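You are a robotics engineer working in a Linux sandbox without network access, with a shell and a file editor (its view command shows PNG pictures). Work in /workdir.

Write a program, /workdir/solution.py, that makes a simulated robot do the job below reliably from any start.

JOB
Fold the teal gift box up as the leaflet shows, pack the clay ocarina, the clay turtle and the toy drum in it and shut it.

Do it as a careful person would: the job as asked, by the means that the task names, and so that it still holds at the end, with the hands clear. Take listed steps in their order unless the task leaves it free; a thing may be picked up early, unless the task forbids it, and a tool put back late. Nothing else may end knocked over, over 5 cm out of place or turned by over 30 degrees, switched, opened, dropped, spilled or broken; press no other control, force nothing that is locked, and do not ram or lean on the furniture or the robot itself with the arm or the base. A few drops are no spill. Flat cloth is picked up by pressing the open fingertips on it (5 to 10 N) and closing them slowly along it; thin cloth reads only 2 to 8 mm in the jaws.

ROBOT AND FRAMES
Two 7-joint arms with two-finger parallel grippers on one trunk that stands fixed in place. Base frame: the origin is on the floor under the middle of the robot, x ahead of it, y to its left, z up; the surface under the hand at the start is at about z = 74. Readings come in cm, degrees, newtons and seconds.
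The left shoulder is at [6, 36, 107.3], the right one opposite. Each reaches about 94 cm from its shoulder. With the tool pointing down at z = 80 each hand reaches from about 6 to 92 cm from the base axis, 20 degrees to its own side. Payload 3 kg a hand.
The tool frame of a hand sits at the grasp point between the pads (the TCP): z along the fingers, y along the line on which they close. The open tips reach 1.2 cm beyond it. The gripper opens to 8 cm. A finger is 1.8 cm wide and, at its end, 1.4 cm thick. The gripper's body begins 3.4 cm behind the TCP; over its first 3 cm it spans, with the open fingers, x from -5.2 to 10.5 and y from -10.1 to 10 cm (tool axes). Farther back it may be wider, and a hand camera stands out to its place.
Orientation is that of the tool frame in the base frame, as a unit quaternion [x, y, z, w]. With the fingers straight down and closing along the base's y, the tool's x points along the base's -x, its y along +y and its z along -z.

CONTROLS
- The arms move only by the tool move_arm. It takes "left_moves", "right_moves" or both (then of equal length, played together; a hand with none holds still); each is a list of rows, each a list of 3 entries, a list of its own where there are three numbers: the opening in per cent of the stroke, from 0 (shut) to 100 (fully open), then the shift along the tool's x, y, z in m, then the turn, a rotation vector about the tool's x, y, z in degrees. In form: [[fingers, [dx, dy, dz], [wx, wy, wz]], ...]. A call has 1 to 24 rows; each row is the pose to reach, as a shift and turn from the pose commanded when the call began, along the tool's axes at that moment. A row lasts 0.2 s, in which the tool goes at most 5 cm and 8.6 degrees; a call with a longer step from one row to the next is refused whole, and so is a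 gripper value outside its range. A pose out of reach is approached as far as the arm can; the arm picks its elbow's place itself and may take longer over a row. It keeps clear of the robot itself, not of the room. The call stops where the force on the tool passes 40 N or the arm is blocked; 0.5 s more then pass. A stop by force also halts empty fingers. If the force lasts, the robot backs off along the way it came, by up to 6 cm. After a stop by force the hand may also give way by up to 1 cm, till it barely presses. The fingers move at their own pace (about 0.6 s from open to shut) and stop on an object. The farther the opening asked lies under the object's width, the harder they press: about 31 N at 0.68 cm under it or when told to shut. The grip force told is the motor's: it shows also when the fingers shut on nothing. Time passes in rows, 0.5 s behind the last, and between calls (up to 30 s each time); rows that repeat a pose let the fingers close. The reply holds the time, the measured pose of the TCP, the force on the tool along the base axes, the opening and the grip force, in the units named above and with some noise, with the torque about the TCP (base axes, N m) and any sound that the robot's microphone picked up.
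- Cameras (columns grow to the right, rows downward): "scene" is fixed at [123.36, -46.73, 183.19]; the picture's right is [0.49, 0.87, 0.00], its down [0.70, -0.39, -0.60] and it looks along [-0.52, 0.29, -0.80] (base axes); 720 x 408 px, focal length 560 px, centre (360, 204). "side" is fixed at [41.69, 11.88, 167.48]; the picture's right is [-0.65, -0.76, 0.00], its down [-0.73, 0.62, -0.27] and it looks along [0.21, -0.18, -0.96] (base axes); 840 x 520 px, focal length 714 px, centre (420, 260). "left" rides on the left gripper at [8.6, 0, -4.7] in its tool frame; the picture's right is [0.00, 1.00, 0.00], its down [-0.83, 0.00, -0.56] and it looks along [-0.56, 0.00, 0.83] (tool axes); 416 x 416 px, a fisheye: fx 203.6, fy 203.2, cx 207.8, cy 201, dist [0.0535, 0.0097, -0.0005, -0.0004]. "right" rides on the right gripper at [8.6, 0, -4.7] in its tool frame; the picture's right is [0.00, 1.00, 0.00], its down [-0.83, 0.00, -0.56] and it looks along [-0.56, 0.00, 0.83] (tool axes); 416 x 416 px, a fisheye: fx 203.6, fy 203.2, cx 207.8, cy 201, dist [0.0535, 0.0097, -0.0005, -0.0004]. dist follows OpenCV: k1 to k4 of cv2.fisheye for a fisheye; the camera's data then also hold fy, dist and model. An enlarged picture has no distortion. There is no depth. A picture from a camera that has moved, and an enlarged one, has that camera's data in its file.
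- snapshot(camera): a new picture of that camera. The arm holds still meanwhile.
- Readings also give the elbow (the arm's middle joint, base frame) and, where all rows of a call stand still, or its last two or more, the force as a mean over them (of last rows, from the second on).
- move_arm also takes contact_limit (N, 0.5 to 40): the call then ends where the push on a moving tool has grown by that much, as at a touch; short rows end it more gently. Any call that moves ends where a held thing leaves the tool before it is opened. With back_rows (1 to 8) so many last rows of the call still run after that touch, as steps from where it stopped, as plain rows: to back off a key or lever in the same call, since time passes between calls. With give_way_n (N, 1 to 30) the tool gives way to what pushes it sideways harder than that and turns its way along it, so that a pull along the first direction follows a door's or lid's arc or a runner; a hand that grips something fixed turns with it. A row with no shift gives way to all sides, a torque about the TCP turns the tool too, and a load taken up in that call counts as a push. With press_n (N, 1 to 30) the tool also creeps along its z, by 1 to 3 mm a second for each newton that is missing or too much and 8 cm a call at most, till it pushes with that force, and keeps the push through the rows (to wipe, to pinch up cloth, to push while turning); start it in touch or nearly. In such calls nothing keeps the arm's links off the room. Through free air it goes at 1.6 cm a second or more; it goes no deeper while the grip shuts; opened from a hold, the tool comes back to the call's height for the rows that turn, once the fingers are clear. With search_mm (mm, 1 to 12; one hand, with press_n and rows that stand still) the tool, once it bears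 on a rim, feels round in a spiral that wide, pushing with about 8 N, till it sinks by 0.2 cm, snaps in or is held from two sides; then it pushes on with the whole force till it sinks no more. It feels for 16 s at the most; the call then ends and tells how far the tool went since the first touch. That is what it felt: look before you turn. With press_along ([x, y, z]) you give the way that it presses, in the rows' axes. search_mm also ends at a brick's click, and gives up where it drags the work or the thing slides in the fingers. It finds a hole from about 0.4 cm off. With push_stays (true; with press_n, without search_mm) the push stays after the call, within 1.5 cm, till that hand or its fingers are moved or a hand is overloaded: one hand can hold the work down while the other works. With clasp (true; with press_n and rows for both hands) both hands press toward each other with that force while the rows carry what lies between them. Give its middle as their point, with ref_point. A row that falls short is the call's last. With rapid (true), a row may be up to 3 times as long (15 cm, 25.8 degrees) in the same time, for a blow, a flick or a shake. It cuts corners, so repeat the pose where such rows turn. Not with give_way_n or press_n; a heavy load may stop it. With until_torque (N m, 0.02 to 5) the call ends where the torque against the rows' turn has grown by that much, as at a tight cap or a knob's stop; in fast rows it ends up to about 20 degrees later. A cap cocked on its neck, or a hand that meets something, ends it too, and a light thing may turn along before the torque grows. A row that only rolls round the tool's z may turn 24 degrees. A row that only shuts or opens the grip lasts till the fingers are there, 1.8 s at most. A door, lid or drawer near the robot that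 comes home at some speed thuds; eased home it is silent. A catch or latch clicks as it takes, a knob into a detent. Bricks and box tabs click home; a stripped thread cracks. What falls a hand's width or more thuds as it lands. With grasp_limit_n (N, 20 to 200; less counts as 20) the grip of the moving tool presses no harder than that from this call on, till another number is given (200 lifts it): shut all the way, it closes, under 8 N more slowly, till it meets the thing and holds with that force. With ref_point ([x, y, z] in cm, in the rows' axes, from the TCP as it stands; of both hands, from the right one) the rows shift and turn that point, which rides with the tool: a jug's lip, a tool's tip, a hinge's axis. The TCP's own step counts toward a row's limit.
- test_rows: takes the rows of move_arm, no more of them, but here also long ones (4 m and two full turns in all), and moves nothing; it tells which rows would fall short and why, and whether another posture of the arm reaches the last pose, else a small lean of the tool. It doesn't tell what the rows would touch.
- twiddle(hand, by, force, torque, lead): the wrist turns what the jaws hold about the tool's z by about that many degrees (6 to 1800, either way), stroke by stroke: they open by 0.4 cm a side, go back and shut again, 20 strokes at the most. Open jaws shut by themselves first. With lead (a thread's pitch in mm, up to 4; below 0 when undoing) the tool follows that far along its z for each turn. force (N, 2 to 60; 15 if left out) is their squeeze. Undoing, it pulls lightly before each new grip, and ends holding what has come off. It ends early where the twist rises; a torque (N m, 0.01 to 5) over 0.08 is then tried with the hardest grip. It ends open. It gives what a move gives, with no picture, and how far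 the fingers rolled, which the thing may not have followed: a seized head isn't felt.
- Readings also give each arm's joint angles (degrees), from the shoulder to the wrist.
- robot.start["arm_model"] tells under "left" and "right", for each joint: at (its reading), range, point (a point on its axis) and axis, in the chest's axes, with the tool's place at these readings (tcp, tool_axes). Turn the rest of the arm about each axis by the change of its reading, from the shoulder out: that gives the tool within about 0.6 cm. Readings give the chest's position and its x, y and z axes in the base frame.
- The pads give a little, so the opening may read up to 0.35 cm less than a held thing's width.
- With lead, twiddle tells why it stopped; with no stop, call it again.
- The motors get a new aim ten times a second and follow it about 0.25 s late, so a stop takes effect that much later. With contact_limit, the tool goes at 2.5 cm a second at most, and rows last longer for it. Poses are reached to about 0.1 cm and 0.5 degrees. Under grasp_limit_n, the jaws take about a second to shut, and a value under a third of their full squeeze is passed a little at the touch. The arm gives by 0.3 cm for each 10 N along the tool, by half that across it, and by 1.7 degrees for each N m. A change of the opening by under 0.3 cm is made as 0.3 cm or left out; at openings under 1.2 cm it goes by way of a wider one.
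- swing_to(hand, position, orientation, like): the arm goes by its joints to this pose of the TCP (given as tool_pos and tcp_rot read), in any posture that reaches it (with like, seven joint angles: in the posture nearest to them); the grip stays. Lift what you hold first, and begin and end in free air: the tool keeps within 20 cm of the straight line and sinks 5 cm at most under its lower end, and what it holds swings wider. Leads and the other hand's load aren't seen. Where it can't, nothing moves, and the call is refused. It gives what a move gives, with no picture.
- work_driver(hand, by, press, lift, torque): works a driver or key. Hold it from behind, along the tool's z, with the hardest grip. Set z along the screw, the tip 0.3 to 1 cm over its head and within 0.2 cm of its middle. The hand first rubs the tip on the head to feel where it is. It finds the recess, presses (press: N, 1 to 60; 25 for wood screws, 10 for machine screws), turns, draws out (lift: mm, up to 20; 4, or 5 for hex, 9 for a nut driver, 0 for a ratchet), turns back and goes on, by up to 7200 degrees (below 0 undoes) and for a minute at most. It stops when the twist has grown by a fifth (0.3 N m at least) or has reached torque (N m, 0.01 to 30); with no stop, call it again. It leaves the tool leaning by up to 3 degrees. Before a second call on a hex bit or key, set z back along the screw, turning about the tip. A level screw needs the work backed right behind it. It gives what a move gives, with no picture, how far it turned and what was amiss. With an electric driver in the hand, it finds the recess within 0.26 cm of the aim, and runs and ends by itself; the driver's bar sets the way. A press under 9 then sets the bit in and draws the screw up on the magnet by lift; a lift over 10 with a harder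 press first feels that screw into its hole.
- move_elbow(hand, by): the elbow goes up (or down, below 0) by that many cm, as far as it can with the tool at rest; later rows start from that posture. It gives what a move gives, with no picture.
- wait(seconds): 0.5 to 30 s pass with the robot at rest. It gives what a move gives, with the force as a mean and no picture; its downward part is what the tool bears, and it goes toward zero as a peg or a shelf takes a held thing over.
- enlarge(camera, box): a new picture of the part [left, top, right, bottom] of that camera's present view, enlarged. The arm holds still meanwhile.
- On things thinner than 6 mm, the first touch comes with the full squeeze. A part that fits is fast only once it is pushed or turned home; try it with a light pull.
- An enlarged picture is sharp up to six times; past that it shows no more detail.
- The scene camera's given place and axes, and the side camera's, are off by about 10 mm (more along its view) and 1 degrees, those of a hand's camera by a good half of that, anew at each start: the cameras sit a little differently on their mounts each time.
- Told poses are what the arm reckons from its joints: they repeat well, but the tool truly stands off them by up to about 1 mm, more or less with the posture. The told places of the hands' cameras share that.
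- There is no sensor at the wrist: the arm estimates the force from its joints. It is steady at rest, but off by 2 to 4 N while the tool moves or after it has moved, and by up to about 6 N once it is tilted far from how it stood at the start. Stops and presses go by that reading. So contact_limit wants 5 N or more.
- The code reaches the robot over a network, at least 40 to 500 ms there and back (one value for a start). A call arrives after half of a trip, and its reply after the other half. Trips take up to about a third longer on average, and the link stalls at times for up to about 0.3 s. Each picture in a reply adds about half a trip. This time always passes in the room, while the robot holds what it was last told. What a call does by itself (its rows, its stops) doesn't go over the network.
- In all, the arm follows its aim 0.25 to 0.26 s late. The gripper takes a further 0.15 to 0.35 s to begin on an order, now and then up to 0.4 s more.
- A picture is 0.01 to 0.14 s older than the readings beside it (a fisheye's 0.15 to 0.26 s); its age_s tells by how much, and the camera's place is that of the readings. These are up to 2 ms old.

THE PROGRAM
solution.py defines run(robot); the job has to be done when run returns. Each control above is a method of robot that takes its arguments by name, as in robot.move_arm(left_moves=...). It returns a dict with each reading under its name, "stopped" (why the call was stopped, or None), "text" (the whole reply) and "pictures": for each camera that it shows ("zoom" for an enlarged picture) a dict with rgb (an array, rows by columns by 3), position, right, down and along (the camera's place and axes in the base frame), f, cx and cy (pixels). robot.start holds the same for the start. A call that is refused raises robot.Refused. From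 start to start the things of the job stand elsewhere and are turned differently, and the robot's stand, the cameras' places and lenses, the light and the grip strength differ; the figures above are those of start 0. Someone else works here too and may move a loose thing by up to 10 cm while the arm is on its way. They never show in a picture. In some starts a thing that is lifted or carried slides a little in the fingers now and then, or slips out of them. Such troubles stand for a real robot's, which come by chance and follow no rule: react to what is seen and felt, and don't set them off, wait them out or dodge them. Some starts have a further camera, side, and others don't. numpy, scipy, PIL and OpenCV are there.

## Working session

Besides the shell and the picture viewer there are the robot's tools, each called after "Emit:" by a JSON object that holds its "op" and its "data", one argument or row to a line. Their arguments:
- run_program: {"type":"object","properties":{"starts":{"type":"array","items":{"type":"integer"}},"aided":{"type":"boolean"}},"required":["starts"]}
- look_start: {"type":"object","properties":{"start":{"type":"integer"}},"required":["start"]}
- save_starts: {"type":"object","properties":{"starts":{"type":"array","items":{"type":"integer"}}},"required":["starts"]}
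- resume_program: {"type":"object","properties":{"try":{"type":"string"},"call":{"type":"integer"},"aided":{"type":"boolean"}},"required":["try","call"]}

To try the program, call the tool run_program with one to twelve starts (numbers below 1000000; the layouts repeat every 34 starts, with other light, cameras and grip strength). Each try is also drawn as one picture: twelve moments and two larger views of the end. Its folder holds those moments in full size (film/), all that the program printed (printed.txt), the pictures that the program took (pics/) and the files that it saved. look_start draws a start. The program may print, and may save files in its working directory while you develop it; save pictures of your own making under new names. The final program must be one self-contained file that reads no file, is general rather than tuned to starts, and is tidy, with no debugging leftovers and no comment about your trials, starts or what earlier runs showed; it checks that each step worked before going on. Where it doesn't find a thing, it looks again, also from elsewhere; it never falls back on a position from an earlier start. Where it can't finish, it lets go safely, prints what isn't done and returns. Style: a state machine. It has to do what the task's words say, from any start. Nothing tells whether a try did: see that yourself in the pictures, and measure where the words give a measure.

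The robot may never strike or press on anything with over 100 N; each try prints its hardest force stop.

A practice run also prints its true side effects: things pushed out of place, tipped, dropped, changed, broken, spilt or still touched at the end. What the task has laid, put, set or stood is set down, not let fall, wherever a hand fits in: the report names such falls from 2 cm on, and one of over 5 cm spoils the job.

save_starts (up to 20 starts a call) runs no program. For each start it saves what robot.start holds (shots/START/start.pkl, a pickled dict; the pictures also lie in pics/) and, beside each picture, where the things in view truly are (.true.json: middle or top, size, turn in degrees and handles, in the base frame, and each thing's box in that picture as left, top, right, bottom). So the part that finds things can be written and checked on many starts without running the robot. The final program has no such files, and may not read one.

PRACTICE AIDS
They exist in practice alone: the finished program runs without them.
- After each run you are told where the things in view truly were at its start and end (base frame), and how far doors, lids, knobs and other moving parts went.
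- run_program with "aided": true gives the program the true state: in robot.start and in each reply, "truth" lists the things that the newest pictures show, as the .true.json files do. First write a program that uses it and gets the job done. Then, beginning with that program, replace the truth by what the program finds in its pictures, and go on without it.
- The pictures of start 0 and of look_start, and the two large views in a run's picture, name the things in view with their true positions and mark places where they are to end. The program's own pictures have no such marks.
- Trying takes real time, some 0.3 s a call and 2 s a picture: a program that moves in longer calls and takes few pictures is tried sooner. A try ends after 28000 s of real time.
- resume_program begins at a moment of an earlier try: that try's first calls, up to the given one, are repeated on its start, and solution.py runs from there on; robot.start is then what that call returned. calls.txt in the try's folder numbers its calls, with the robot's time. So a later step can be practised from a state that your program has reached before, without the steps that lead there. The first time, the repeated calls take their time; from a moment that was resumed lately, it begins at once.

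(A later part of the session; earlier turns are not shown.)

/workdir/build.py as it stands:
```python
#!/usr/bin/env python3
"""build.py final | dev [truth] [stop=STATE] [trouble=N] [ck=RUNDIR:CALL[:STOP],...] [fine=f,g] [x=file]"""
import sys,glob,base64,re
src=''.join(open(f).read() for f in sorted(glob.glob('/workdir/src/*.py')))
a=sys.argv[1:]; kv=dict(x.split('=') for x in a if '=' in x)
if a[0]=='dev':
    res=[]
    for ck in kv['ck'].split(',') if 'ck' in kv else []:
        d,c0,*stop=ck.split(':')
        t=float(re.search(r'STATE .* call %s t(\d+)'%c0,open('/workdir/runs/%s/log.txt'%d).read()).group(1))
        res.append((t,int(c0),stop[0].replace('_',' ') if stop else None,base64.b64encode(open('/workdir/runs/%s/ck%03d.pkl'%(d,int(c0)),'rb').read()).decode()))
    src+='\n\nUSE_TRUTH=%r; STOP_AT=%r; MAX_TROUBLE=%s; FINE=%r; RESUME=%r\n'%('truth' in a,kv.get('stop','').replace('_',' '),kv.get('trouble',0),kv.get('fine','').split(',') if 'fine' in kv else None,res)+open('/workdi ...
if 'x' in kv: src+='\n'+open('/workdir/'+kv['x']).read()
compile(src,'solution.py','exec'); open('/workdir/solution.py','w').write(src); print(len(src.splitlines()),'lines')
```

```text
truly, parts that move: teal gift box right side turns from 90 (shut) to 0 (open) degrees: -0 at the start, -12.4 to 151.8 on the way, 90 at the end; teal gift box right back ear turns from 90 (shut) to 0 (open) degrees: 0 at the start, -44.4 to 164.3 on the way, 89.5 at the end; teal gift box back wall turns from 90 (shut) to 0 (open) degrees: -0 at the start, -0.2 to 90.5 on the way, 86.6 at the end; teal gift box right front ear turns from 90 (shut) to 0 (open) degrees: -0 at the start, -44.5 to 161.3 on the way, 89.6 at the end; teal gift box right lid wing turns from 90 (shut) to 0 (open) degrees: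 0 at the start, 0 to 170.5 on the way, 89.9 at the end; teal gift box front wall turns from 90 (shut) to 0 (open) degrees: -0 at the start, -0 to 90.6 on the way, 89.4 at the end; teal gift box lid turns from 90 (shut) to 0 (open) degrees: 0 at the start, -0.8 to 94.9 on the way, 94.9 at the end; teal gift box wall top turns from 90 (shut) to 0 (open) degrees: -0 at the start, -0 to 98.3 on the way, 87.4 at the end
The box is folded, packed and shut.

start 256: the program ran to its end; ended at 857 s after 381 calls; force stops 0; side effects: none; picture: runs/126_start256/film.png
truly, at the start (base frame, cm): teal gift box middle [63.7, -0.5, 74.1], turned 85.0 degrees; clay ocarina middle [70.7, 16.2, 75.1], turned -9.0 degrees; teal gift box inside top [63.5, -0.4, 74.3], turned 85.0 degrees; clay turtle middle [79.4, 15.3, 75.1], turned 151.0 degrees; toy drum middle [49.4, 17.5, 75.1], turned 8.0 degrees; leaflet middle [50.4, 34.3, 87.3], turned 4.0 degrees; teal gift box right back ear middle [55.0, 10.6, 74.1], turned to 0.0 degrees (shut 90.0, open 0.0); teal gift box left side middle [62.7, -10.6, 74.1], turned to -0.0 degrees (shut 90.0, open 0.0); teal gift box right lid wing middle [45.4, 10.4, 74.1], turned to 0.0 degrees (shut 90.0, open 0.0); teal gift box left back ear middle [53.1, -9.7, 74.1], turned to 0.0 degrees (shut 90.0, open 0.0); teal gift box left front ear middle [72.4, -11.5, 74.1], turned to -0.0 degrees (shut 90.0, open 0.0); teal gift box right side middle [64.7, 9.7, 74.1], turned to -0.0 degrees (shut 90.0, open 0.0); teal gift box back wall middle [54.0, 0.5, 74.1], turned to -0.0 degrees (shut 90.0, open 0.0); teal gift box left lid wing middle [43.7, -7.7, 74.1], turned to 0.0 degrees (shut 90.0, open 0.0); teal gift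 box front wall middle [73.4, -1.4, 74.1], turned to -0.0 degrees (shut 90.0, open 0.0); teal gift box lid middle [44.8, 1.3, 74.1], turned to 0.0 degrees (shut 90.0, open 0.0)
truly, at the end (base frame, cm): teal gift box middle [61.8, 0.4, 74.1], turned 89.0 degrees; clay ocarina middle [60.3, -2.8, 75.4], turned -89.0 degrees; teal gift box inside top [61.6, 0.4, 74.3], turned 89.0 degrees; clay turtle middle [60.1, 3.6, 75.4], turned 97.0 degrees; toy drum middle [64.6, 1.2, 75.4], turned 77.0 degrees; teal gift box right lid wing middle [61.5, 7.5, 77.1], turned to 91.8 degrees (shut 90.0, open 0.0); teal gift box left lid wing middle [61.2, -6.8, 77.1], turned to 92.2 degrees (shut 90.0, open 0.0); teal gift box right side middle [62.0, 8.0, 76.7], turned to 90.8 degrees (shut 90.0, open 0.0); teal gift box left side middle [61.6, -7.2, 76.7], turned to 91.2 degrees (shut 90.0, open 0.0); teal gift box lid middle [61.1, 0.4, 79.0], turned to 94.2 degrees (shut 90.0, open 0.0); teal gift box right back ear middle [55.1, 5.3, 76.7], turned to 89.5 degrees (shut 90.0, open 0.0); teal gift box wall top middle [68.6, 0.2, 79.2], turned to 90.8 degrees (shut 90.0, open 0.0); teal gift box left back ear middle [54.8, -4.2, 76.6], turned to 89.5 degrees (shut 90.0, open 0.0); teal gift box right front ear middle [68.7, 4.9, 76.7], turned to 89.6 degrees (shut 90.0, open 0.0); teal gift box left front ear middle [68.5, -4.5, 76.6], turned to 89.6 degrees (shut 90.0, open 0.0); leaflet middle [50.4, 34.3, 87.3], turned 4.0 degrees
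truly, parts that move: teal gift box right back ear turns from 90 (shut) to 0 (open) degrees: 0 at the start, -45.3 to 162.2 on the way, 89.5 at the end; teal gift box left side turns from 90 (shut) to 0 (open) degrees: -0 at the start, -0 to 152.5 on the way, 91.2 at the end; teal gift box right lid wing turns from 90 (shut) to 0 (open) degrees: 0 at the start, 0 to 171.3 on the way, 91.8 at the end; teal gift box left back ear turns from 90 (shut) to 0 (open) degrees: 0 at the start, -47.1 to 164.6 on the way, 89.5 at the end; teal gift box left front ear turns from 90 (shut) to 0 (open) degrees: -0 at the start, -47.2 to 164.1 on the way, 89.6 at the end; teal gift box right side turns from 90 (shut) to 0 (open) degrees: -0 at the start, -0 to 152 on the way, 90.8 at the end; teal gift box back wall turns from 90 (shut) to 0 (open) degrees: -0 at the start, -1.2 to 90.5 on the way, 86.5 at the end; teal gift box left lid wing turns from 90 (shut) to 0 (open) degrees: 0 at the start, 0 to 172 on the way, 92.2 at the end
The box is folded, packed and shut.

start 259: the program ran to its end; ended at 917 s after 402 calls; force stops 0; side effects: none; picture: runs/126_start259/film.png
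truly, at the start (base frame, cm): teal gift box middle [59.7, -3.4, 74.1], turned 96.0 degrees; clay ocarina middle [77.4, 12.1, 75.1], turned -88.0 degrees; teal gift box inside top [59.6, -3.5, 74.3], turned 96.0 degrees; clay turtle middle [66.6, 15.2, 75.1], turned 84.0 degrees; toy drum middle [46.2, 11.9, 75.1], turned -163.0 degrees; leaflet middle [68.9, 33.4, 87.3], turned -4.0 degrees; teal gift box left back ear middle [51.1, -14.6, 74.1], turned to 0.0 degrees (shut 90.0, open 0.0); teal gift box left lid wing middle [41.5, -14.5, 74.1], turned to 0.0 degrees (shut 90.0, open 0.0); teal gift box left side middle [60.8, -13.6, 74.1], turned to -0.0 degrees (shut 90.0, open 0.0); teal gift box back wall middle [50.1, -4.4, 74.1], turned to -0.0 degrees (shut 90.0, open 0.0); teal gift box lid middle [40.9, -5.4, 74.1], turned to -0.0 degrees (shut 90.0, open 0.0); teal gift box left front ear middle [70.5, -12.6, 74.1], turned to -0.0 degrees (shut 90.0, open 0.0); teal gift box lid flap middle [32.2, -6.3, 74.1], turned to -0.0 degrees (shut 90.0, open 0.0); teal gift box right side middle [58.7, 6.7, 74.1], turned to -0.0 degrees (shut 90.0, open 0.0); teal gift box right back ear middle [49.1, 5.7, 74.1], turned to 0.0 degrees (shut 90.0, open 0.0); teal gift box right lid wing middle [39.7, 3.7, 74.1], turned to 0.0 degrees (shut 90.0, open 0.0)
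truly, at the end (base frame, cm): teal gift box middle [59.4, -2.1, 74.1], turned 90.0 degrees; clay ocarina middle [57.9, -5.4, 75.4], turned -90.0 degrees; teal gift box inside top [59.3, -2.1, 74.3], turned 90.0 degrees; clay turtle middle [58.0, 1.1, 75.4], turned 69.0 degrees; toy drum middle [62.7, -2.2, 75.4], turned -69.0 degrees; teal gift box right lid wing middle [58.9, 5.0, 77.0], turned to 91.6 degrees (shut 90.0, open 0.0); teal gift box right side middle [59.4, 5.5, 76.7], turned to 89.8 degrees (shut 90.0, open 0.0); teal gift box left lid wing middle [59.0, -9.2, 77.0], turned to 92.2 degrees (shut 90.0, open 0.0); teal gift box left side middle [59.5, -9.8, 76.7], turned to 90.4 degrees (shut 90.0, open 0.0); teal gift box lid middle [58.7, -2.1, 78.9], turned to 95.1 degrees (shut 90.0, open 0.0); teal gift box right back ear middle [52.6, 2.7, 76.7], turned to 89.5 degrees (shut 90.0, open 0.0); teal gift box wall top middle [66.3, -2.1, 79.3], turned to 82.2 degrees (shut 90.0, open 0.0); teal gift box right front ear middle [66.3, 2.6, 76.7], turned to 89.6 degrees (shut 90.0, open 0.0); teal gift box left back ear middle [52.6, -6.9, 76.7], turned to 89.5 degrees (shut 90.0, open 0.0); teal gift box left front ear middle [66.3, -6.8, 76.7], turned to 89.6 degrees (shut 90.0, open 0.0); leaflet middle [68.9, 33.4, 87.3], turned -4.0 degrees
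truly, parts that move: teal gift box left back ear turns from 90 (shut) to 0 (open) degrees: 0 at the start, -39.7 to 162.2 on the way, 89.5 at the end; teal gift box left lid wing turns from 90 (shut) to 0 (open) degrees: 0 at the start, 0 to 171.5 on the way, 92.2 at the end; teal gift box left side turns from 90 (shut) to 0 (open) degrees: -0 at the start, -0 to 150.5 on the way, 90.4 at the end; teal gift box back wall turns from 90 (shut) to 0 (open) degrees: -0 at the start, -0.4 to 90.5 on the way, 86.7 at the end; teal gift box lid turns from 90 (shut) to 0 (open) degrees: -0 at the start, -0.6 to 95.1 on the way, 95.1 at the end; teal gift box left front ear turns from 90 (shut) to 0 (open) degrees: -0 at the start, -39.8 to 162.5 on the way, 89.6 at the end; teal gift box lid flap turns from 90 (shut) to 0 (open) degrees: -0 at the start, -0.1 to 107.5 on the way, 84.6 at the end; teal gift box right side turns from 90 (shut) to 0 (open) degrees: -0 at the start, -0 to 152.4 on the way, 89.8 at the end
The box is folded, packed and shut.

start 262: the program ran to its end; ended at 966 s after 407 calls; force stops 0; side effects: none; picture: runs/126_start262/film.png
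truly, at the start (base frame, cm): teal gift box middle [55.5, -0.3, 74.1], turned -121.0 degrees; clay ocarina middle [59.2, 21.1, 75.1], turned -24.0 degrees; teal gift box inside top [55.6, -0.4, 74.3], turned -121.0 degrees; clay turtle middle [67.2, 21.3, 75.1], turned -17.0 degrees; toy drum middle [49.6, 23.4, 75.1], turned 70.0 degrees; leaflet middle [53.0, 39.5, 87.3], turned -3.0 degrees; teal gift box right back ear middle [58.5, -14.1, 74.1], turned to 0.0 degrees (shut 90.0, open 0.0); teal gift box right side middle [50.2, -9.1, 74.1], turned to -0.0 degrees (shut 90.0, open 0.0); teal gift box right lid wing middle [67.3, -18.1, 74.1], turned to 0.0 degrees (shut 90.0, open 0.0); teal gift box back wall middle [63.8, -5.3, 74.1], turned to -0.0 degrees (shut 90.0, open 0.0); teal gift box right front ear middle [41.9, -4.1, 74.1], turned to -0.0 degrees (shut 90.0, open 0.0); teal gift box lid middle [71.7, -10.1, 74.1], turned to 0.0 degrees (shut 90.0, open 0.0); teal gift box front wall middle [47.1, 4.7, 74.1], turned to -0.0 degrees (shut 90.0, open 0.0); teal gift box left back ear middle [69.0, 3.4, 74.1], turned to 0.0 degrees (shut 90.0, open 0.0); teal gift box wall top middle [44.7, 6.2, 74.1], turned to -0.0 degrees (shut 90.0, open 0.0); teal gift box left side middle [60.7, 8.4, 74.1], turned to -0.0 degrees (shut 90.0, open 0.0)
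truly, at the end (base frame, cm): teal gift box middle [56.4, -4.3, 74.1], turned 90.0 degrees; clay ocarina middle [54.9, -0.7, 75.4], turned 92.0 degrees; teal gift box inside top [56.2, -4.3, 74.3], turned 90.0 degrees; clay turtle middle [55.0, -6.3, 75.4], turned 95.0 degrees; toy drum middle [60.0, -3.8, 75.4], turned 16.0 degrees; teal gift box right lid wing middle [55.9, 2.8, 77.0], turned to 92.1 degrees (shut 90.0, open 0.0); teal gift box right side middle [56.4, 3.4, 76.7], turned to 89.7 degrees (shut 90.0, open 0.0); teal gift box left lid wing middle [55.8, -11.4, 77.0], turned to 91.8 degrees (shut 90.0, open 0.0); teal gift box left side middle [56.3, -12.0, 76.7], turned to 89.7 degrees (shut 90.0, open 0.0); teal gift box lid middle [55.7, -4.3, 79.0], turned to 94.7 degrees (shut 90.0, open 0.0); teal gift box right back ear middle [49.5, 0.6, 76.7], turned to 89.5 degrees (shut 90.0, open 0.0); teal gift box wall top middle [63.2, -4.3, 79.3], turned to 87.5 degrees (shut 90.0, open 0.0); teal gift box left back ear middle [49.5, -9.1, 76.7], turned to 89.5 degrees (shut 90.0, open 0.0); teal gift box right front ear middle [63.2, 0.4, 76.7], turned to 89.6 degrees (shut 90.0, open 0.0); teal gift box left front ear middle [63.2, -9.1, 76.7], turned to 89.6 degrees (shut 90.0, open 0.0); teal gift box back wall middle [49.1, -4.3, 76.7], turned to 87.7 degrees (shut 90.0, open 0.0)
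truly, parts that move: teal gift box right back ear turns from 90 (shut) to 0 (open) degrees: 0 at the start, -52.3 to 166.7 on the way, 89.5 at the end; teal gift box right side turns from 90 (shut) to 0 (open) degrees: -0 at the start, -8.4 to 154 on the way, 89.7 at the end; teal gift box right lid wing turns from 90 (shut) to 0 (open) degrees: 0 at the start, 0 to 171.2 on the way, 92.1 at the end; teal gift box back wall turns from 90 (shut) to 0 (open) degrees: -0 at the start, -0.3 to 90.5 on the way, 87.7 at the end; teal gift box right front ear turns from 90 (shut) to 0 (open) degrees: -0 at the start, -52.3 to 163.8 on the way, 89.6 at the end; teal gift box lid turns from 90 (shut) to 0 (open) degrees: 0 at the start, -0.7 to 94.7 on the way, 94.7 at the end; teal gift box front wall turns from 90 (shut) to 0 (open) degrees: -0 at the start, -0 to 90.6 on the way, 89.4 at the end; teal gift box left back ear turns from 90 (shut) to 0 (open) degrees: 0 at the start, -47.2 to 163.8 on the way, 89.5 at the end
Trouble with pack: the clay turtle was missed
Trouble with shut: the right hand did not get hold of the card
The box is folded, packed and shut.

start 265: the program ran to its end; ended at 892 s after 392 calls; force stops 0; side effects: none; picture: runs/126_start265/film.png
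truly, at the start (base frame, cm): teal gift box middle [56.4, -21.0, 74.1], turned -93.0 degrees; clay ocarina middle [74.5, -1.1, 75.1], turned -73.0 degrees; teal gift box inside top [56.5, -21.1, 74.3], turned -93.0 degrees; clay turtle middle [60.9, 2.7, 75.1], turned 28.0 degrees; toy drum middle [50.7, 5.1, 75.1], turned 118.0 degrees; leaflet middle [56.3, 19.8, 87.3], turned 0.0 degrees; teal gift box right front ear middle [46.2, -30.8, 74.1], turned to -0.0 degrees (shut 90.0, open 0.0); teal gift box right side middle [55.9, -31.3, 74.1], turned to -0.0 degrees (shut 90.0, open 0.0); teal gift box right back ear middle [65.6, -31.7, 74.1], turned to 0.0 degrees (shut 90.0, open 0.0); teal gift box front wall middle [46.6, -20.6, 74.1], turned to -0.0 degrees (shut 90.0, open 0.0); teal gift box wall top middle [43.8, -20.5, 74.1], turned to -0.0 degrees (shut 90.0, open 0.0); teal gift box inner wall middle [40.9, -20.3, 74.1], turned to 0.0 degrees (shut 90.0, open 0.0); teal gift box back wall middle [66.1, -21.5, 74.1], turned to -0.0 degrees (shut 90.0, open 0.0); teal gift box right lid wing middle [75.2, -31.0, 74.1], turned to 0.0 degrees (shut 90.0, open 0.0); teal gift box left front ear middle [47.1, -10.4, 74.1], turned to -0.0 degrees (shut 90.0, open 0.0); teal gift box left side middle [56.8, -10.8, 74.1], turned to -0.0 degrees (shut 90.0, open 0.0)
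truly, at the end (base frame, cm): teal gift box middle [56.7, -7.2, 74.1], turned 90.0 degrees; clay ocarina middle [54.8, -3.8, 75.4], turned 92.0 degrees; teal gift box inside top [56.5, -7.2, 74.3], turned 90.0 degrees; clay turtle middle [54.6, -10.5, 75.4], turned -144.0 degrees; toy drum middle [59.7, -6.7, 75.4], turned 52.0 degrees; leaflet middle [56.3, 19.8, 87.3], turned 0.0 degrees; teal gift box right lid wing middle [56.2, 0.0, 77.1], turned to 90.9 degrees (shut 90.0, open 0.0); teal gift box left lid wing middle [56.2, -14.5, 77.1], turned to 89.0 degrees (shut 90.0, open 0.0); teal gift box right side middle [56.7, 0.4, 76.7], turned to 90.0 degrees (shut 90.0, open 0.0); teal gift box left side middle [56.6, -14.8, 76.7], turned to 91.2 degrees (shut 90.0, open 0.0); teal gift box lid middle [55.9, -7.2, 79.0], turned to 94.2 degrees (shut 90.0, open 0.0); teal gift box right back ear middle [49.8, -2.4, 76.7], turned to 89.5 degrees (shut 90.0, open 0.0); teal gift box wall top middle [63.5, -7.3, 79.3], turned to 83.7 degrees (shut 90.0, open 0.0); teal gift box left back ear middle [49.8, -11.9, 76.6], turned to 89.5 degrees (shut 90.0, open 0.0); teal gift box right front ear middle [63.5, -2.5, 76.7], turned to 89.6 degrees (shut 90.0, open 0.0); teal gift box left front ear middle [63.5, -11.9, 76.6], turned to 89.6 degrees (shut 90.0, open 0.0)
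truly, parts that move: teal gift box right front ear turns from 90 (shut) to 0 (open) degrees: -0 at the start, -47.8 to 162.7 on the way, 89.6 at the end; teal gift box right side turns from 90 (shut) to 0 (open) degrees: -0 at the start, -0 to 152.7 on the way, 90 at the end; teal gift box right back ear turns from 90 (shut) to 0 (open) degrees: 0 at the start, -47.8 to 165 on the way, 89.5 at the end; teal gift box front wall turns from 90 (shut) to 0 (open) degrees: -0 at the start, -0 to 90.6 on the way, 89.5 at the end; teal gift box wall top turns from 90 (shut) to 0 (open) degrees: -0 at the start, -0 to 91 on the way, 83.7 at the end; teal gift box inner wall turns from 90 (shut) to 0 (open) degrees: 0 at the start, -2 to 107.1 on the way, 95.5 at the end; teal gift box back wall turns from 90 (shut) to 0 (open) degrees: -0 at the start, -0 to 90.5 on the way, 86.6 at the end; teal gift box right lid wing turns from 90 (shut) to 0 (open) degrees: 0 at the start, 0 to 170.9 on the way, 90.9 at the end
Trouble with back wall: the right hand did not get hold of the card
Trouble with back wall: the right hand did not get hold of the card
The box is folded, packed and shut.

start 268: the program ran to its end; ended at 687 s after 301 calls; force stops 0; side effects: none; picture: runs/126_start268/film.png
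truly, at the start (base frame, cm): teal gift box middle [58.0, -14.1, 74.1], turned 62.0 degrees; clay ocarina middle [75.4, -2.7, 75.1], turned -58.0 degrees; teal gift box inside top [57.9, -14.1, 74.3], turned 62.0 degrees; clay turtle middle [61.0, 5.4, 75.1], turned -116.0 degrees; toy drum middle [52.5, 7.6, 75.1], turned 180.0 degrees; teal gift box left back ear middle [44.7, -18.7, 74.1], turned to 0.0 degrees (shut 90.0, open 0.0); teal gift box left side middle [53.2, -23.2, 74.1], turned to -0.0 degrees (shut 90.0, open 0.0); leaflet middle [62.3, 24.2, 87.3], turned -4.0 degrees; teal gift box left lid wing middle [36.7, -13.3, 74.1], turned to 0.0 degrees (shut 90.0, open 0.0); teal gift box back wall middle [49.4, -9.6, 74.1], turned to -0.0 degrees (shut 90.0, open 0.0); teal gift box left front ear middle [61.9, -27.7, 74.1], turned to -0.0 degrees (shut 90.0, open 0.0); teal gift box lid middle [41.3, -5.3, 74.1], turned to 0.0 degrees (shut 90.0, open 0.0); teal gift box front wall middle [66.6, -18.7, 74.1], turned to -0.0 degrees (shut 90.0, open 0.0); teal gift box wall top middle [69.2, -20.0, 74.1], turned to -0.0 degrees (shut 90.0, open 0.0); teal gift box right lid wing middle [45.2, 2.9, 74.1], turned to 0.0 degrees (shut 90.0, open 0.0); teal gift box right back ear middle [54.2, -0.6, 74.1], turned to 0.0 degrees (shut 90.0, open 0.0)
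truly, at the end (base frame, cm): teal gift box middle [56.9, -15.3, 74.2], turned 92.0 degrees; clay ocarina middle [75.4, -2.7, 75.1], turned -58.0 degrees; teal gift box inside top [56.7, -15.3, 74.3], turned 92.0 degrees; clay turtle middle [61.0, 5.4, 75.1], turned -116.0 degrees; toy drum middle [52.5, 7.6, 75.1], turned 180.0 degrees; teal gift box left back ear middle [49.9, -20.5, 76.9], turned to 84.3 degrees (shut 90.0, open 0.0); teal gift box right back ear middle [49.3, -10.4, 76.9], turned to 77.2 degrees (shut 90.0, open 0.0); teal gift box left side middle [57.1, -23.1, 76.7], turned to 85.6 degrees (shut 90.0, open 0.0); teal gift box right side middle [56.7, -7.5, 76.7], turned to 85.6 degrees (shut 90.0, open 0.0); teal gift box left lid wing middle [37.9, -24.9, 74.2], turned to 0.0 degrees (shut 90.0, open 0.0); teal gift box right lid wing middle [37.4, -6.7, 74.2], turned to 0.1 degrees (shut 90.0, open 0.0); teal gift box back wall middle [47.2, -15.6, 74.2], turned to 0.0 degrees (shut 90.0, open 0.0); teal gift box lid middle [38.0, -15.8, 74.2], turned to -0.0 degrees (shut 90.0, open 0.0); teal gift box left front ear middle [64.1, -20.0, 76.9], turned to 84.1 degrees (shut 90.0, open 0.0); teal gift box inner wall middle [64.5, -15.1, 79.4], turned to 68.7 degrees (shut 90.0, open 0.0); teal gift box right front ear middle [63.9, -10.2, 76.9], turned to 84.1 degrees (shut 90.0, open 0.0)
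truly, parts that move: teal gift box left back ear turns from 90 (shut) to 0 (open) degrees: 0 at the start, -46.1 to 161.3 on the way, 84.3 at the end; teal gift box left side turns from 90 (shut) to 0 (open) degrees: -0 at the start, -0 to 152.1 on the way, 85.6 at the end; teal gift box left lid wing turns from 90 (shut) to 0 (open) degrees: 0 at the start, 0 to 0 on the way, 0 at the end; teal gift box back wall turns from 90 (shut) to 0 (open) degrees: -0 at the start, -0.4 to 2.5 on the way, 0 at the end; teal gift box left front ear turns from 90 (shut) to 0 (open) degrees: -0 at the start, -46.1 to 159.1 on the way, 84.1 at the end; teal gift box lid turns from 90 (shut) to 0 (open) degrees: 0 at the start, -0.3 to 0 on the way, -0 at the end; teal gift box front wall turns from 90 (shut) to 0 (open) degrees: -0 at the start, -0.1 to 90.5 on the way, 52.8 at the end; teal gift box wall top turns from 90 (shut) to 0 (open) degrees: -0 at the start, -0 to 92.3 on the way, 46.1 at the end
Not done: inner wall, tabs, back wall, wings, pack, shut

start 271: the program ran to its end; ended at 944 s after 441 calls; force stops 2, the hardest at 40 N; side effects: none; picture: runs/126_start271/film.png
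truly, at the start (base frame, cm): teal gift box middle [61.6, -11.3, 74.1], turned 101.0 degrees; clay ocarina middle [84.2, 8.9, 75.1], turned -1.0 degrees; teal gift box inside top [61.5, -11.4, 74.3], turned 101.0 degrees; clay turtle middle [69.8, 7.9, 75.1], turned -84.0 degrees; toy drum middle [61.7, 6.6, 75.1], turned -178.0 degrees; tape dispenser middle [47.0, 78.0, 83.6], turned 95.0 degrees; stapler arm middle [37.0, 78.1, 84.1], turned to -0.0 degrees (shut 0.0, open 9.0); stapler middle [37.0, 78.0, 81.6], turned 90.0 degrees; calculator 7 key middle [68.0, 78.4, 82.4], slid to -0.0 (shut 0.0, open 0.3); calculator 8 key middle [68.0, 81.5, 82.4], slid to -0.0 (shut 0.0, open 0.3); calculator 9 key middle [68.0, 84.6, 82.4], slid to -0.0 (shut 0.0, open 0.3); desk calculator middle [70.0, 83.0, 81.6], turned 90.0 degrees; calculator 4 key middle [71.1, 78.4, 82.4], slid to -0.0 (shut 0.0, open 0.3); teal gift box left back ear middle [54.1, -23.2, 74.1], turned to 0.0 degrees (shut 90.0, open 0.0); calculator clear key middle [68.0, 87.7, 82.4], slid to -0.0 (shut 0.0, open 0.3); calculator 5 key middle [71.1, 81.5, 82.4], slid to -0.0 (shut 0.0, open 0.3)
truly, at the end (base frame, cm): teal gift box middle [58.8, -3.4, 74.1], turned 89.0 degrees; clay ocarina middle [57.3, -6.9, 75.4], turned 77.0 degrees; teal gift box inside top [58.6, -3.4, 74.3], turned 89.0 degrees; clay turtle middle [57.3, 0.0, 75.4], turned 97.0 degrees; toy drum middle [61.7, -3.9, 75.4], turned 112.0 degrees; leaflet middle [70.0, 23.1, 87.3], turned 3.0 degrees; teal gift box left lid wing middle [58.3, -10.5, 77.1], turned to 91.8 degrees (shut 90.0, open 0.0); teal gift box right lid wing middle [58.4, 3.8, 77.1], turned to 90.6 degrees (shut 90.0, open 0.0); teal gift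 box left side middle [58.7, -11.0, 76.7], turned to 91.5 degrees (shut 90.0, open 0.0); teal gift box right side middle [58.9, 4.3, 76.7], turned to 89.9 degrees (shut 90.0, open 0.0); teal gift box lid middle [58.1, -3.4, 79.0], turned to 94.1 degrees (shut 90.0, open 0.0); teal gift box wall top middle [65.7, -3.5, 79.3], turned to 84.9 degrees (shut 90.0, open 0.0); teal gift box right back ear middle [52.0, 1.5, 76.7], turned to 89.5 degrees (shut 90.0, open 0.0); teal gift box left back ear middle [51.9, -8.0, 76.6], turned to 89.5 degrees (shut 90.0, open 0.0); teal gift box left front ear middle [65.6, -8.1, 76.6], turned to 89.6 degrees (shut 90.0, open 0.0); teal gift box right front ear middle [65.7, 1.3, 76.7], turned to 89.6 degrees (shut 90.0, open 0.0)
truly, parts that move: stapler arm turns from 0 (shut) to 9 (open) degrees: -0 at the start, -0 to -0 on the way, -0 at the end; calculator 7 key slides from 0 (shut) to 3 (open) mm: -0 at the start, -0 to -0 on the way, -0 at the end; calculator 8 key slides from 0 (shut) to 3 (open) mm: -0 at the start, -0 to -0 on the way, -0 at the end; calculator 9 key slides from 0 (shut) to 3 (open) mm: -0 at the start, -0 to -0 on the way, -0 at the end; calculator 4 key slides from 0 (shut) to 3 (open) mm: -0 at the start, -0 to -0 on the way, -0 at the end; teal gift box left back ear turns from 90 (shut) to 0 (open) degrees: 0 at the start, -49.5 to 165.6 on the way, 89.5 at the end; calculator clear key slides from 0 (shut) to 3 (open) mm: -0 at the start, -0 to -0 on the way, -0 at the end; calculator 5 key slides from 0 (shut) to 3 (open) mm: -0 at the start, -0 to -0 on the way, -0 at the end
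Trouble with wings: stopped in row 9 (left hand): the force on the tool passed its limit at 40 N (the readings are from after the stop); the commanded pose is now the measured one
Trouble with wings: stopped in row 4 (right hand): the force on the tool passed its limit at 40 N (the readings are from after the stop); the commanded pose is now the measured one
The box is folded, packed and shut.
```

View /workdir/runs/126_start247/film.png

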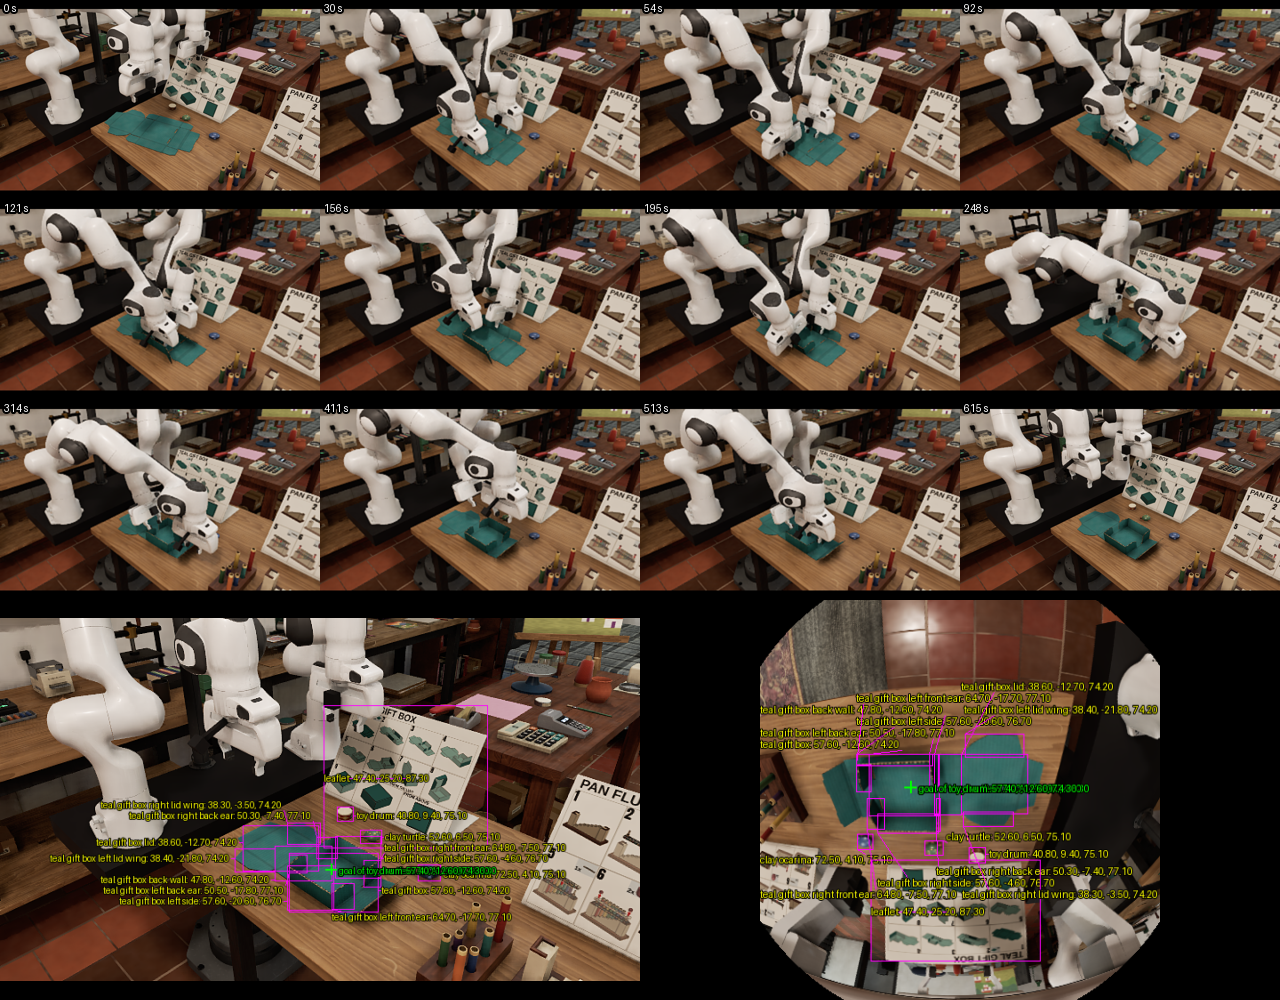

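```bash
cd /workdir; ./build.py dev stop=back_wall; for s in 247 268; do grep enlarge runs/126_start$s/calls.txt | awk '{printf "%s ",$1}'; echo; done
```

```text
1836 lines
5 6 9 10 12 13 23 24 48 49 71 72 89 90 107 108 127 128 141 142 157 158 173 174 189 190 205 206 221 222 238 239 255 256 272 273 
5 6 9 10 12 13 22 23 44 45 68 69 86 87 105 106 125 126 139 140 153 154 173 174 193 194 214 215 235 236 256 257 277 278 298 299 
```

Emit:
{"op": "run_program", "data": {
  "starts": [247,268],
  "aided": true
}}

```text
start 247: the program ran to its end; ended at 370 s after 175 calls; force stops 0; side effects: none; picture: runs/127_start247/film.png
truly, at the start (base frame, cm): teal gift box middle [51.4, -10.8, 74.1], turned 108.0 degrees; clay ocarina middle [72.5, 4.1, 75.1], turned 40.0 degrees; teal gift box inside top [51.2, -10.9, 74.3], turned 108.0 degrees; clay turtle middle [52.6, 6.5, 75.1], turned -141.0 degrees; toy drum middle [40.8, 9.4, 75.1], turned -163.0 degrees; leaflet middle [47.4, 25.2, 87.3], turned 1.0 degrees; teal gift box left side middle [54.6, -20.5, 74.1], turned to -0.0 degrees (shut 90.0, open 0.0); teal gift box left back ear middle [45.4, -23.5, 74.1], turned to 0.0 degrees (shut 90.0, open 0.0); teal gift box left front ear middle [63.8, -17.4, 74.1], turned to -0.0 degrees (shut 90.0, open 0.0); teal gift box back wall middle [42.1, -13.9, 74.1], turned to -0.0 degrees (shut 90.0, open 0.0); teal gift box front wall middle [60.6, -7.8, 74.1], turned to -0.0 degrees (shut 90.0, open 0.0); teal gift box right front ear middle [57.4, 1.9, 74.1], turned to -0.0 degrees (shut 90.0, open 0.0); teal gift box right side middle [48.2, -1.1, 74.1], turned to -0.0 degrees (shut 90.0, open 0.0); teal gift box wall top middle [63.4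, -6.9, 74.1], turned to -0.0 degrees (shut 90.0, open 0.0); teal gift box left lid wing middle [36.0, -25.5, 74.1], turned to 0.0 degrees (shut 90.0, open 0.0); teal gift box inner wall middle [66.1, -6.0, 74.1], turned to -0.0 degrees (shut 90.0, open 0.0)
truly, at the end (base frame, cm): teal gift box middle [57.8, -12.1, 74.2], turned 92.0 degrees; clay ocarina middle [72.5, 4.1, 75.1], turned 40.0 degrees; teal gift box inside top [57.6, -12.1, 74.3], turned 92.0 degrees; clay turtle middle [52.6, 6.5, 75.1], turned -141.0 degrees; toy drum middle [40.8, 9.4, 75.1], turned -163.0 degrees; teal gift box left back ear middle [50.8, -17.1, 76.7], turned to 83.9 degrees (shut 90.0, open 0.0); teal gift box right back ear middle [50.5, -7.6, 76.6], turned to 82.8 degrees (shut 90.0, open 0.0); teal gift box left side middle [58.0, -19.7, 76.7], turned to 91.0 degrees (shut 90.0, open 0.0); teal gift box right side middle [57.5, -4.5, 76.7], turned to 91.3 degrees (shut 90.0, open 0.0); leaflet middle [47.4, 25.2, 87.3], turned 1.0 degrees; teal gift box left lid wing middle [38.8, -21.8, 74.2], turned to 0.1 degrees (shut 90.0, open 0.0); teal gift box right lid wing middle [38.3, -3.6, 74.2], turned to 0.1 degrees (shut 90.0, open 0.0); teal gift box back wall middle [48.1, -12.4, 74.2], turned to -0.2 degrees (shut 90.0, open 0.0); teal gift box wall top middle [64.6, -11.9, 79.3], turned to 89.3 degrees (shut 90.0, open 0.0); teal gift box left front ear middle [64.8, -16.5, 76.6], turned to 89.6 degrees (shut 90.0, open 0.0); teal gift box right front ear middle [64.5, -7.2, 76.6], turned to 89.6 degrees (shut 90.0, open 0.0)
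truly, parts that move: teal gift box left side turns from 90 (shut) to 0 (open) degrees: -0 at the start, -0 to 152.2 on the way, 91 at the end; teal gift box left back ear turns from 90 (shut) to 0 (open) degrees: 0 at the start, -45.9 to 161.9 on the way, 83.9 at the end; teal gift box left front ear turns from 90 (shut) to 0 (open) degrees: -0 at the start, -45.9 to 161.2 on the way, 89.6 at the end; teal gift box back wall turns from 90 (shut) to 0 (open) degrees: -0 at the start, -1.2 to 2.2 on the way, -0.2 at the end; teal gift box front wall turns from 90 (shut) to 0 (open) degrees: -0 at the start, -0 to 90.1 on the way, 89.4 at the end; teal gift box right front ear turns from 90 (shut) to 0 (open) degrees: -0 at the start, -49.2 to 159.9 on the way, 89.6 at the end; teal gift box right side turns from 90 (shut) to 0 (open) degrees: -0 at the start, -0 to 153 on the way, 91.3 at the end; teal gift box wall top turns from 90 (shut) to 0 (open) degrees: -0 at the start, -0 to 97.7 on the way, 89.3 at the end
The box is folded, packed and shut.

start 268: the program ran to its end; ended at 382 s after 173 calls; force stops 1, the hardest at 40 N; side effects: none; picture: runs/127_start268/film.png
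truly, at the start (base frame, cm): teal gift box middle [58.0, -14.1, 74.1], turned 62.0 degrees; clay ocarina middle [75.4, -2.7, 75.1], turned -58.0 degrees; teal gift box inside top [57.9, -14.1, 74.3], turned 62.0 degrees; clay turtle middle [61.0, 5.4, 75.1], turned -116.0 degrees; toy drum middle [52.5, 7.6, 75.1], turned 180.0 degrees; teal gift box left back ear middle [44.7, -18.7, 74.1], turned to 0.0 degrees (shut 90.0, open 0.0); teal gift box left side middle [53.2, -23.2, 74.1], turned to -0.0 degrees (shut 90.0, open 0.0); leaflet middle [62.3, 24.2, 87.3], turned -4.0 degrees; teal gift box left lid wing middle [36.7, -13.3, 74.1], turned to 0.0 degrees (shut 90.0, open 0.0); teal gift box back wall middle [49.4, -9.6, 74.1], turned to -0.0 degrees (shut 90.0, open 0.0); teal gift box left front ear middle [61.9, -27.7, 74.1], turned to -0.0 degrees (shut 90.0, open 0.0); teal gift box lid middle [41.3, -5.3, 74.1], turned to 0.0 degrees (shut 90.0, open 0.0); teal gift box front wall middle [66.6, -18.7, 74.1], turned to -0.0 degrees (shut 90.0, open 0.0); teal gift box wall top middle [69.2, -20.0, 74.1], turned to -0.0 degrees (shut 90.0, open 0.0); teal gift box right lid wing middle [45.2, 2.9, 74.1], turned to 0.0 degrees (shut 90.0, open 0.0); teal gift box right back ear middle [54.2, -0.6, 74.1], turned to 0.0 degrees (shut 90.0, open 0.0)
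truly, at the end (base frame, cm): teal gift box middle [56.1, -11.0, 74.2], turned 88.0 degrees; clay ocarina middle [75.4, -2.7, 75.1], turned -58.0 degrees; teal gift box inside top [55.9, -11.0, 74.3], turned 88.0 degrees; clay turtle middle [70.2, 9.1, 75.1], turned -119.0 degrees; toy drum middle [52.5, 7.6, 75.1], turned 180.0 degrees; teal gift box right back ear middle [49.1, -6.0, 76.6], turned to 83.9 degrees (shut 90.0, open 0.0); teal gift box left back ear middle [48.9, -15.6, 76.8], turned to 86.1 degrees (shut 90.0, open 0.0); teal gift box right side middle [56.3, -3.4, 76.7], turned to 91.5 degrees (shut 90.0, open 0.0); teal gift box left side middle [55.8, -18.7, 76.7], turned to 88.8 degrees (shut 90.0, open 0.0); teal gift box right lid wing middle [37.2, -1.3, 74.2], turned to 0.1 degrees (shut 90.0, open 0.0); teal gift box left lid wing middle [36.6, -19.5, 74.2], turned to 0.0 degrees (shut 90.0, open 0.0); teal gift box back wall middle [46.4, -10.7, 74.2], turned to -0.0 degrees (shut 90.0, open 0.0); teal gift box lid middle [37.2, -10.4, 74.2], turned to 0.0 degrees (shut 90.0, open 0.0); teal gift box wall top middle [62.9, -11.2, 79.3], turned to 80.4 degrees (shut 90.0, open 0.0); teal gift box right front ear middle [63.1, -6.6, 76.6], turned to 89.6 degrees (shut 90.0, open 0.0); leaflet middle [62.3, 24.2, 87.3], turned -4.0 degrees
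truly, parts that move: teal gift box left back ear turns from 90 (shut) to 0 (open) degrees: 0 at the start, -46.9 to 163.8 on the way, 86.1 at the end; teal gift box left side turns from 90 (shut) to 0 (open) degrees: -0 at the start, -0 to 152.4 on the way, 88.8 at the end; teal gift box left lid wing turns from 90 (shut) to 0 (open) degrees: 0 at the start, 0 to 0 on the way, 0 at the end; teal gift box back wall turns from 90 (shut) to 0 (open) degrees: -0 at the start, -0.4 to 2.9 on the way, -0 at the end; teal gift box left front ear turns from 90 (shut) to 0 (open) degrees: -0 at the start, -47 to 159.1 on the way, 89.6 at the end; teal gift box lid turns from 90 (shut) to 0 (open) degrees: 0 at the start, -0.1 to 0 on the way, 0 at the end; teal gift box front wall turns from 90 (shut) to 0 (open) degrees: -0 at the start, -0 to 90 on the way, 89.5 at the end; teal gift box wall top turns from 90 (shut) to 0 (open) degrees: -0 at the start, -0 to 82.8 on the way, 80.4 at the end
Trouble with sides: stopped in row 4 (right hand): the force on the tool passed its limit at 40 N (the readings are from after the stop); the commanded pose is now the measured one
The box is folded, packed and shut.
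```

```bash
cd /workdir && cp dev/final_v3.py solution.py; for s in 247 268; do echo == $s; grep -E '^STATE|^LOOK|^##|^END' runs/127_start$s/log.txt | sed -n '/STATE front wall/,$p' | cut -c1-170; done
```

```text
== 247
STATE front wall call 108 t220
LOOK 128 (57.3 -13.1 91.4) mis 0.043 cpu 0.3 err 0.15 0.02 0.4 ls=75/73 rs=84/82 fw=2/1 wt=29/39 iw=12/3
STATE front wall call 128 t264
LOOK 142 (57.4 -13.1 91.0) mis 0.045 cpu 0.3 err 0.09 0.06 -0.0 ls=75/73 rs=83/81 fw=40/40 wt=33/37 iw=6/2
STATE front wall call 142 t299
STATE inner wall call 142 t299
LOOK 162 (57.6 -12.2 91.7) mis 0.034 cpu 0.3 err 0.13 0.14 -0.3 ls=93/92 rs=92/92 fw=91/90 wt=80/70 iw=11/108 lbe=88/83 rbe=90/84
STATE inner wall call 162 t346
STATE tabs call 162 t346
LOOK 175 (57.9 -12.2 91.9) mis 0.034 cpu 0.3 err 0.11 0.06 -0.1 ls=92/91 rs=92/91 fw=90/89 wt=90/89 iw=2/90 lbe=107/83 rbe=97/84
STATE tabs call 175 t370
## The box is folded, packed and shut.
END t370 rs=91 rbe=84 rfe=90 bw=-0 fw=89 lfe=90 ls=91 wt=89 rw=0 iw=90 lbe=83 lw=0 l=0 f=0
== 268
STATE front wall call 117 t245
LOOK 137 (55.7 -12.7 88.2) mis 0.024 cpu 0.3 err 0.08 0.09 0.2 ls=74/72 rs=82/82 fw=2/1 wt=29/39 iw=14/4
STATE front wall call 137 t290
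LOOK 151 (55.6 -12.6 87.8) mis 0.028 cpu 0.3 err 0.08 0.02 -0.2 ls=75/72 rs=82/81 fw=41/40 wt=33/37 iw=6/3
STATE front wall call 151 t326
STATE inner wall call 151 t326
LOOK 173 (56.1 -11.1 88.2) mis 0.031 cpu 0.3 err 0.06 -0.01 0.2 ls=93/92 rs=89/89 fw=90/90 wt=78/80 iw=90/99 lbe=106/84 rbe=97/86
STATE inner wall call 173 t381
STATE tabs call 173 t381
## The box is folded, packed and shut.
END t381 rbe=86 rs=89 rw=0 bw=-0 rfe=90 l=0 fw=90 wt=80 lw=0 lbe=84 ls=92 lfe=90 iw=99 f=0
```

```bash
cd /workdir && ls runs/126_start247/pics | head -50 | tr '\n' ' '; echo; sed -n 125,160p runs/126_start247/calls.txt | tr '\n' ';' | tr -s ' '; echo; python3 - <<'E'
import cv2,glob,numpy as np
rows=[]
for s in (247,268):
    p=sorted(glob.glob('/workdir/runs/126_start%d/pics/*_zoom.png'%s))
    rows.append(np.hstack([cv2.resize(cv2.imread(p[i]),(400,400),interpolation=cv2.INTER_AREA) for i in (17,19,21,23)]))
cv2.imwrite('/tmp/a.png',np.vstack(rows))
E
```

```text
000_left.json 000_left.png 000_right.json 000_right.png 000_scene.json 000_scene.png 000_side.json 000_side.png 006_zoom.json 006_zoom.png 007_zoom.json 007_zoom.png 011_zoom.json 011_zoom.png 012_zoom.json 012_zoom.png 014_zoom.json 014_zoom.png 015_zoom.json 015_zoom.png 028_zoom.json 028_zoom.png 029_zoom.json 029_zoom.png 060_zoom.json 060_zoom.png 061_zoom.json 061_zoom.png 089_zoom.json 089_zoom.png 090_zoom.json 090_zoom.png 112_zoom.json 112_zoom.png 113_zoom.json 113_zoom.png 134_zoom.json 134_zoom.png 135_zoom.json 135_zoom.png 157_zoom.json 157_zoom.png 158_zoom.json 158_zoom.png 173_zoom.json 173_zoom.png 174_zoom.json 174_zoom.png 191_zoom.json 191_zoom.png 
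125 259.5 s move_arm;126 262.9 s move_arm;127 263.0 s enlarge;128 263.1 s enlarge;129 266.6 s move_arm;130 269.4 s move_arm;131 270.8 s move_arm;132 272.2 s move_arm;133 276.4 s move_arm;134 280.3 s move_arm;135 281.5 s move_arm;136 286.9 s move_arm;137 288.5 s move_arm;138 292.0 s move_arm;139 293.5 s move_arm;140 296.9 s move_arm;141 297.0 s enlarge;142 297.2 s enlarge;143 300.7 s move_arm;144 304.7 s move_arm;145 306.2 s move_arm;146 311.1 s move_arm;147 312.5 s move_arm;148 313.9 s move_arm;149 319.3 s move_arm;150 323.1 s move_arm;151 325.9 s move_arm;152 327.5 s move_arm;153 330.4 s move_arm;154 331.6 s move_arm;155 332.9 s move_arm;156 336.3 s move_arm;157 336.4 s enlarge;158 336.6 s enlarge;159 339.9 s move_arm;160 344.1 s move_arm;
```

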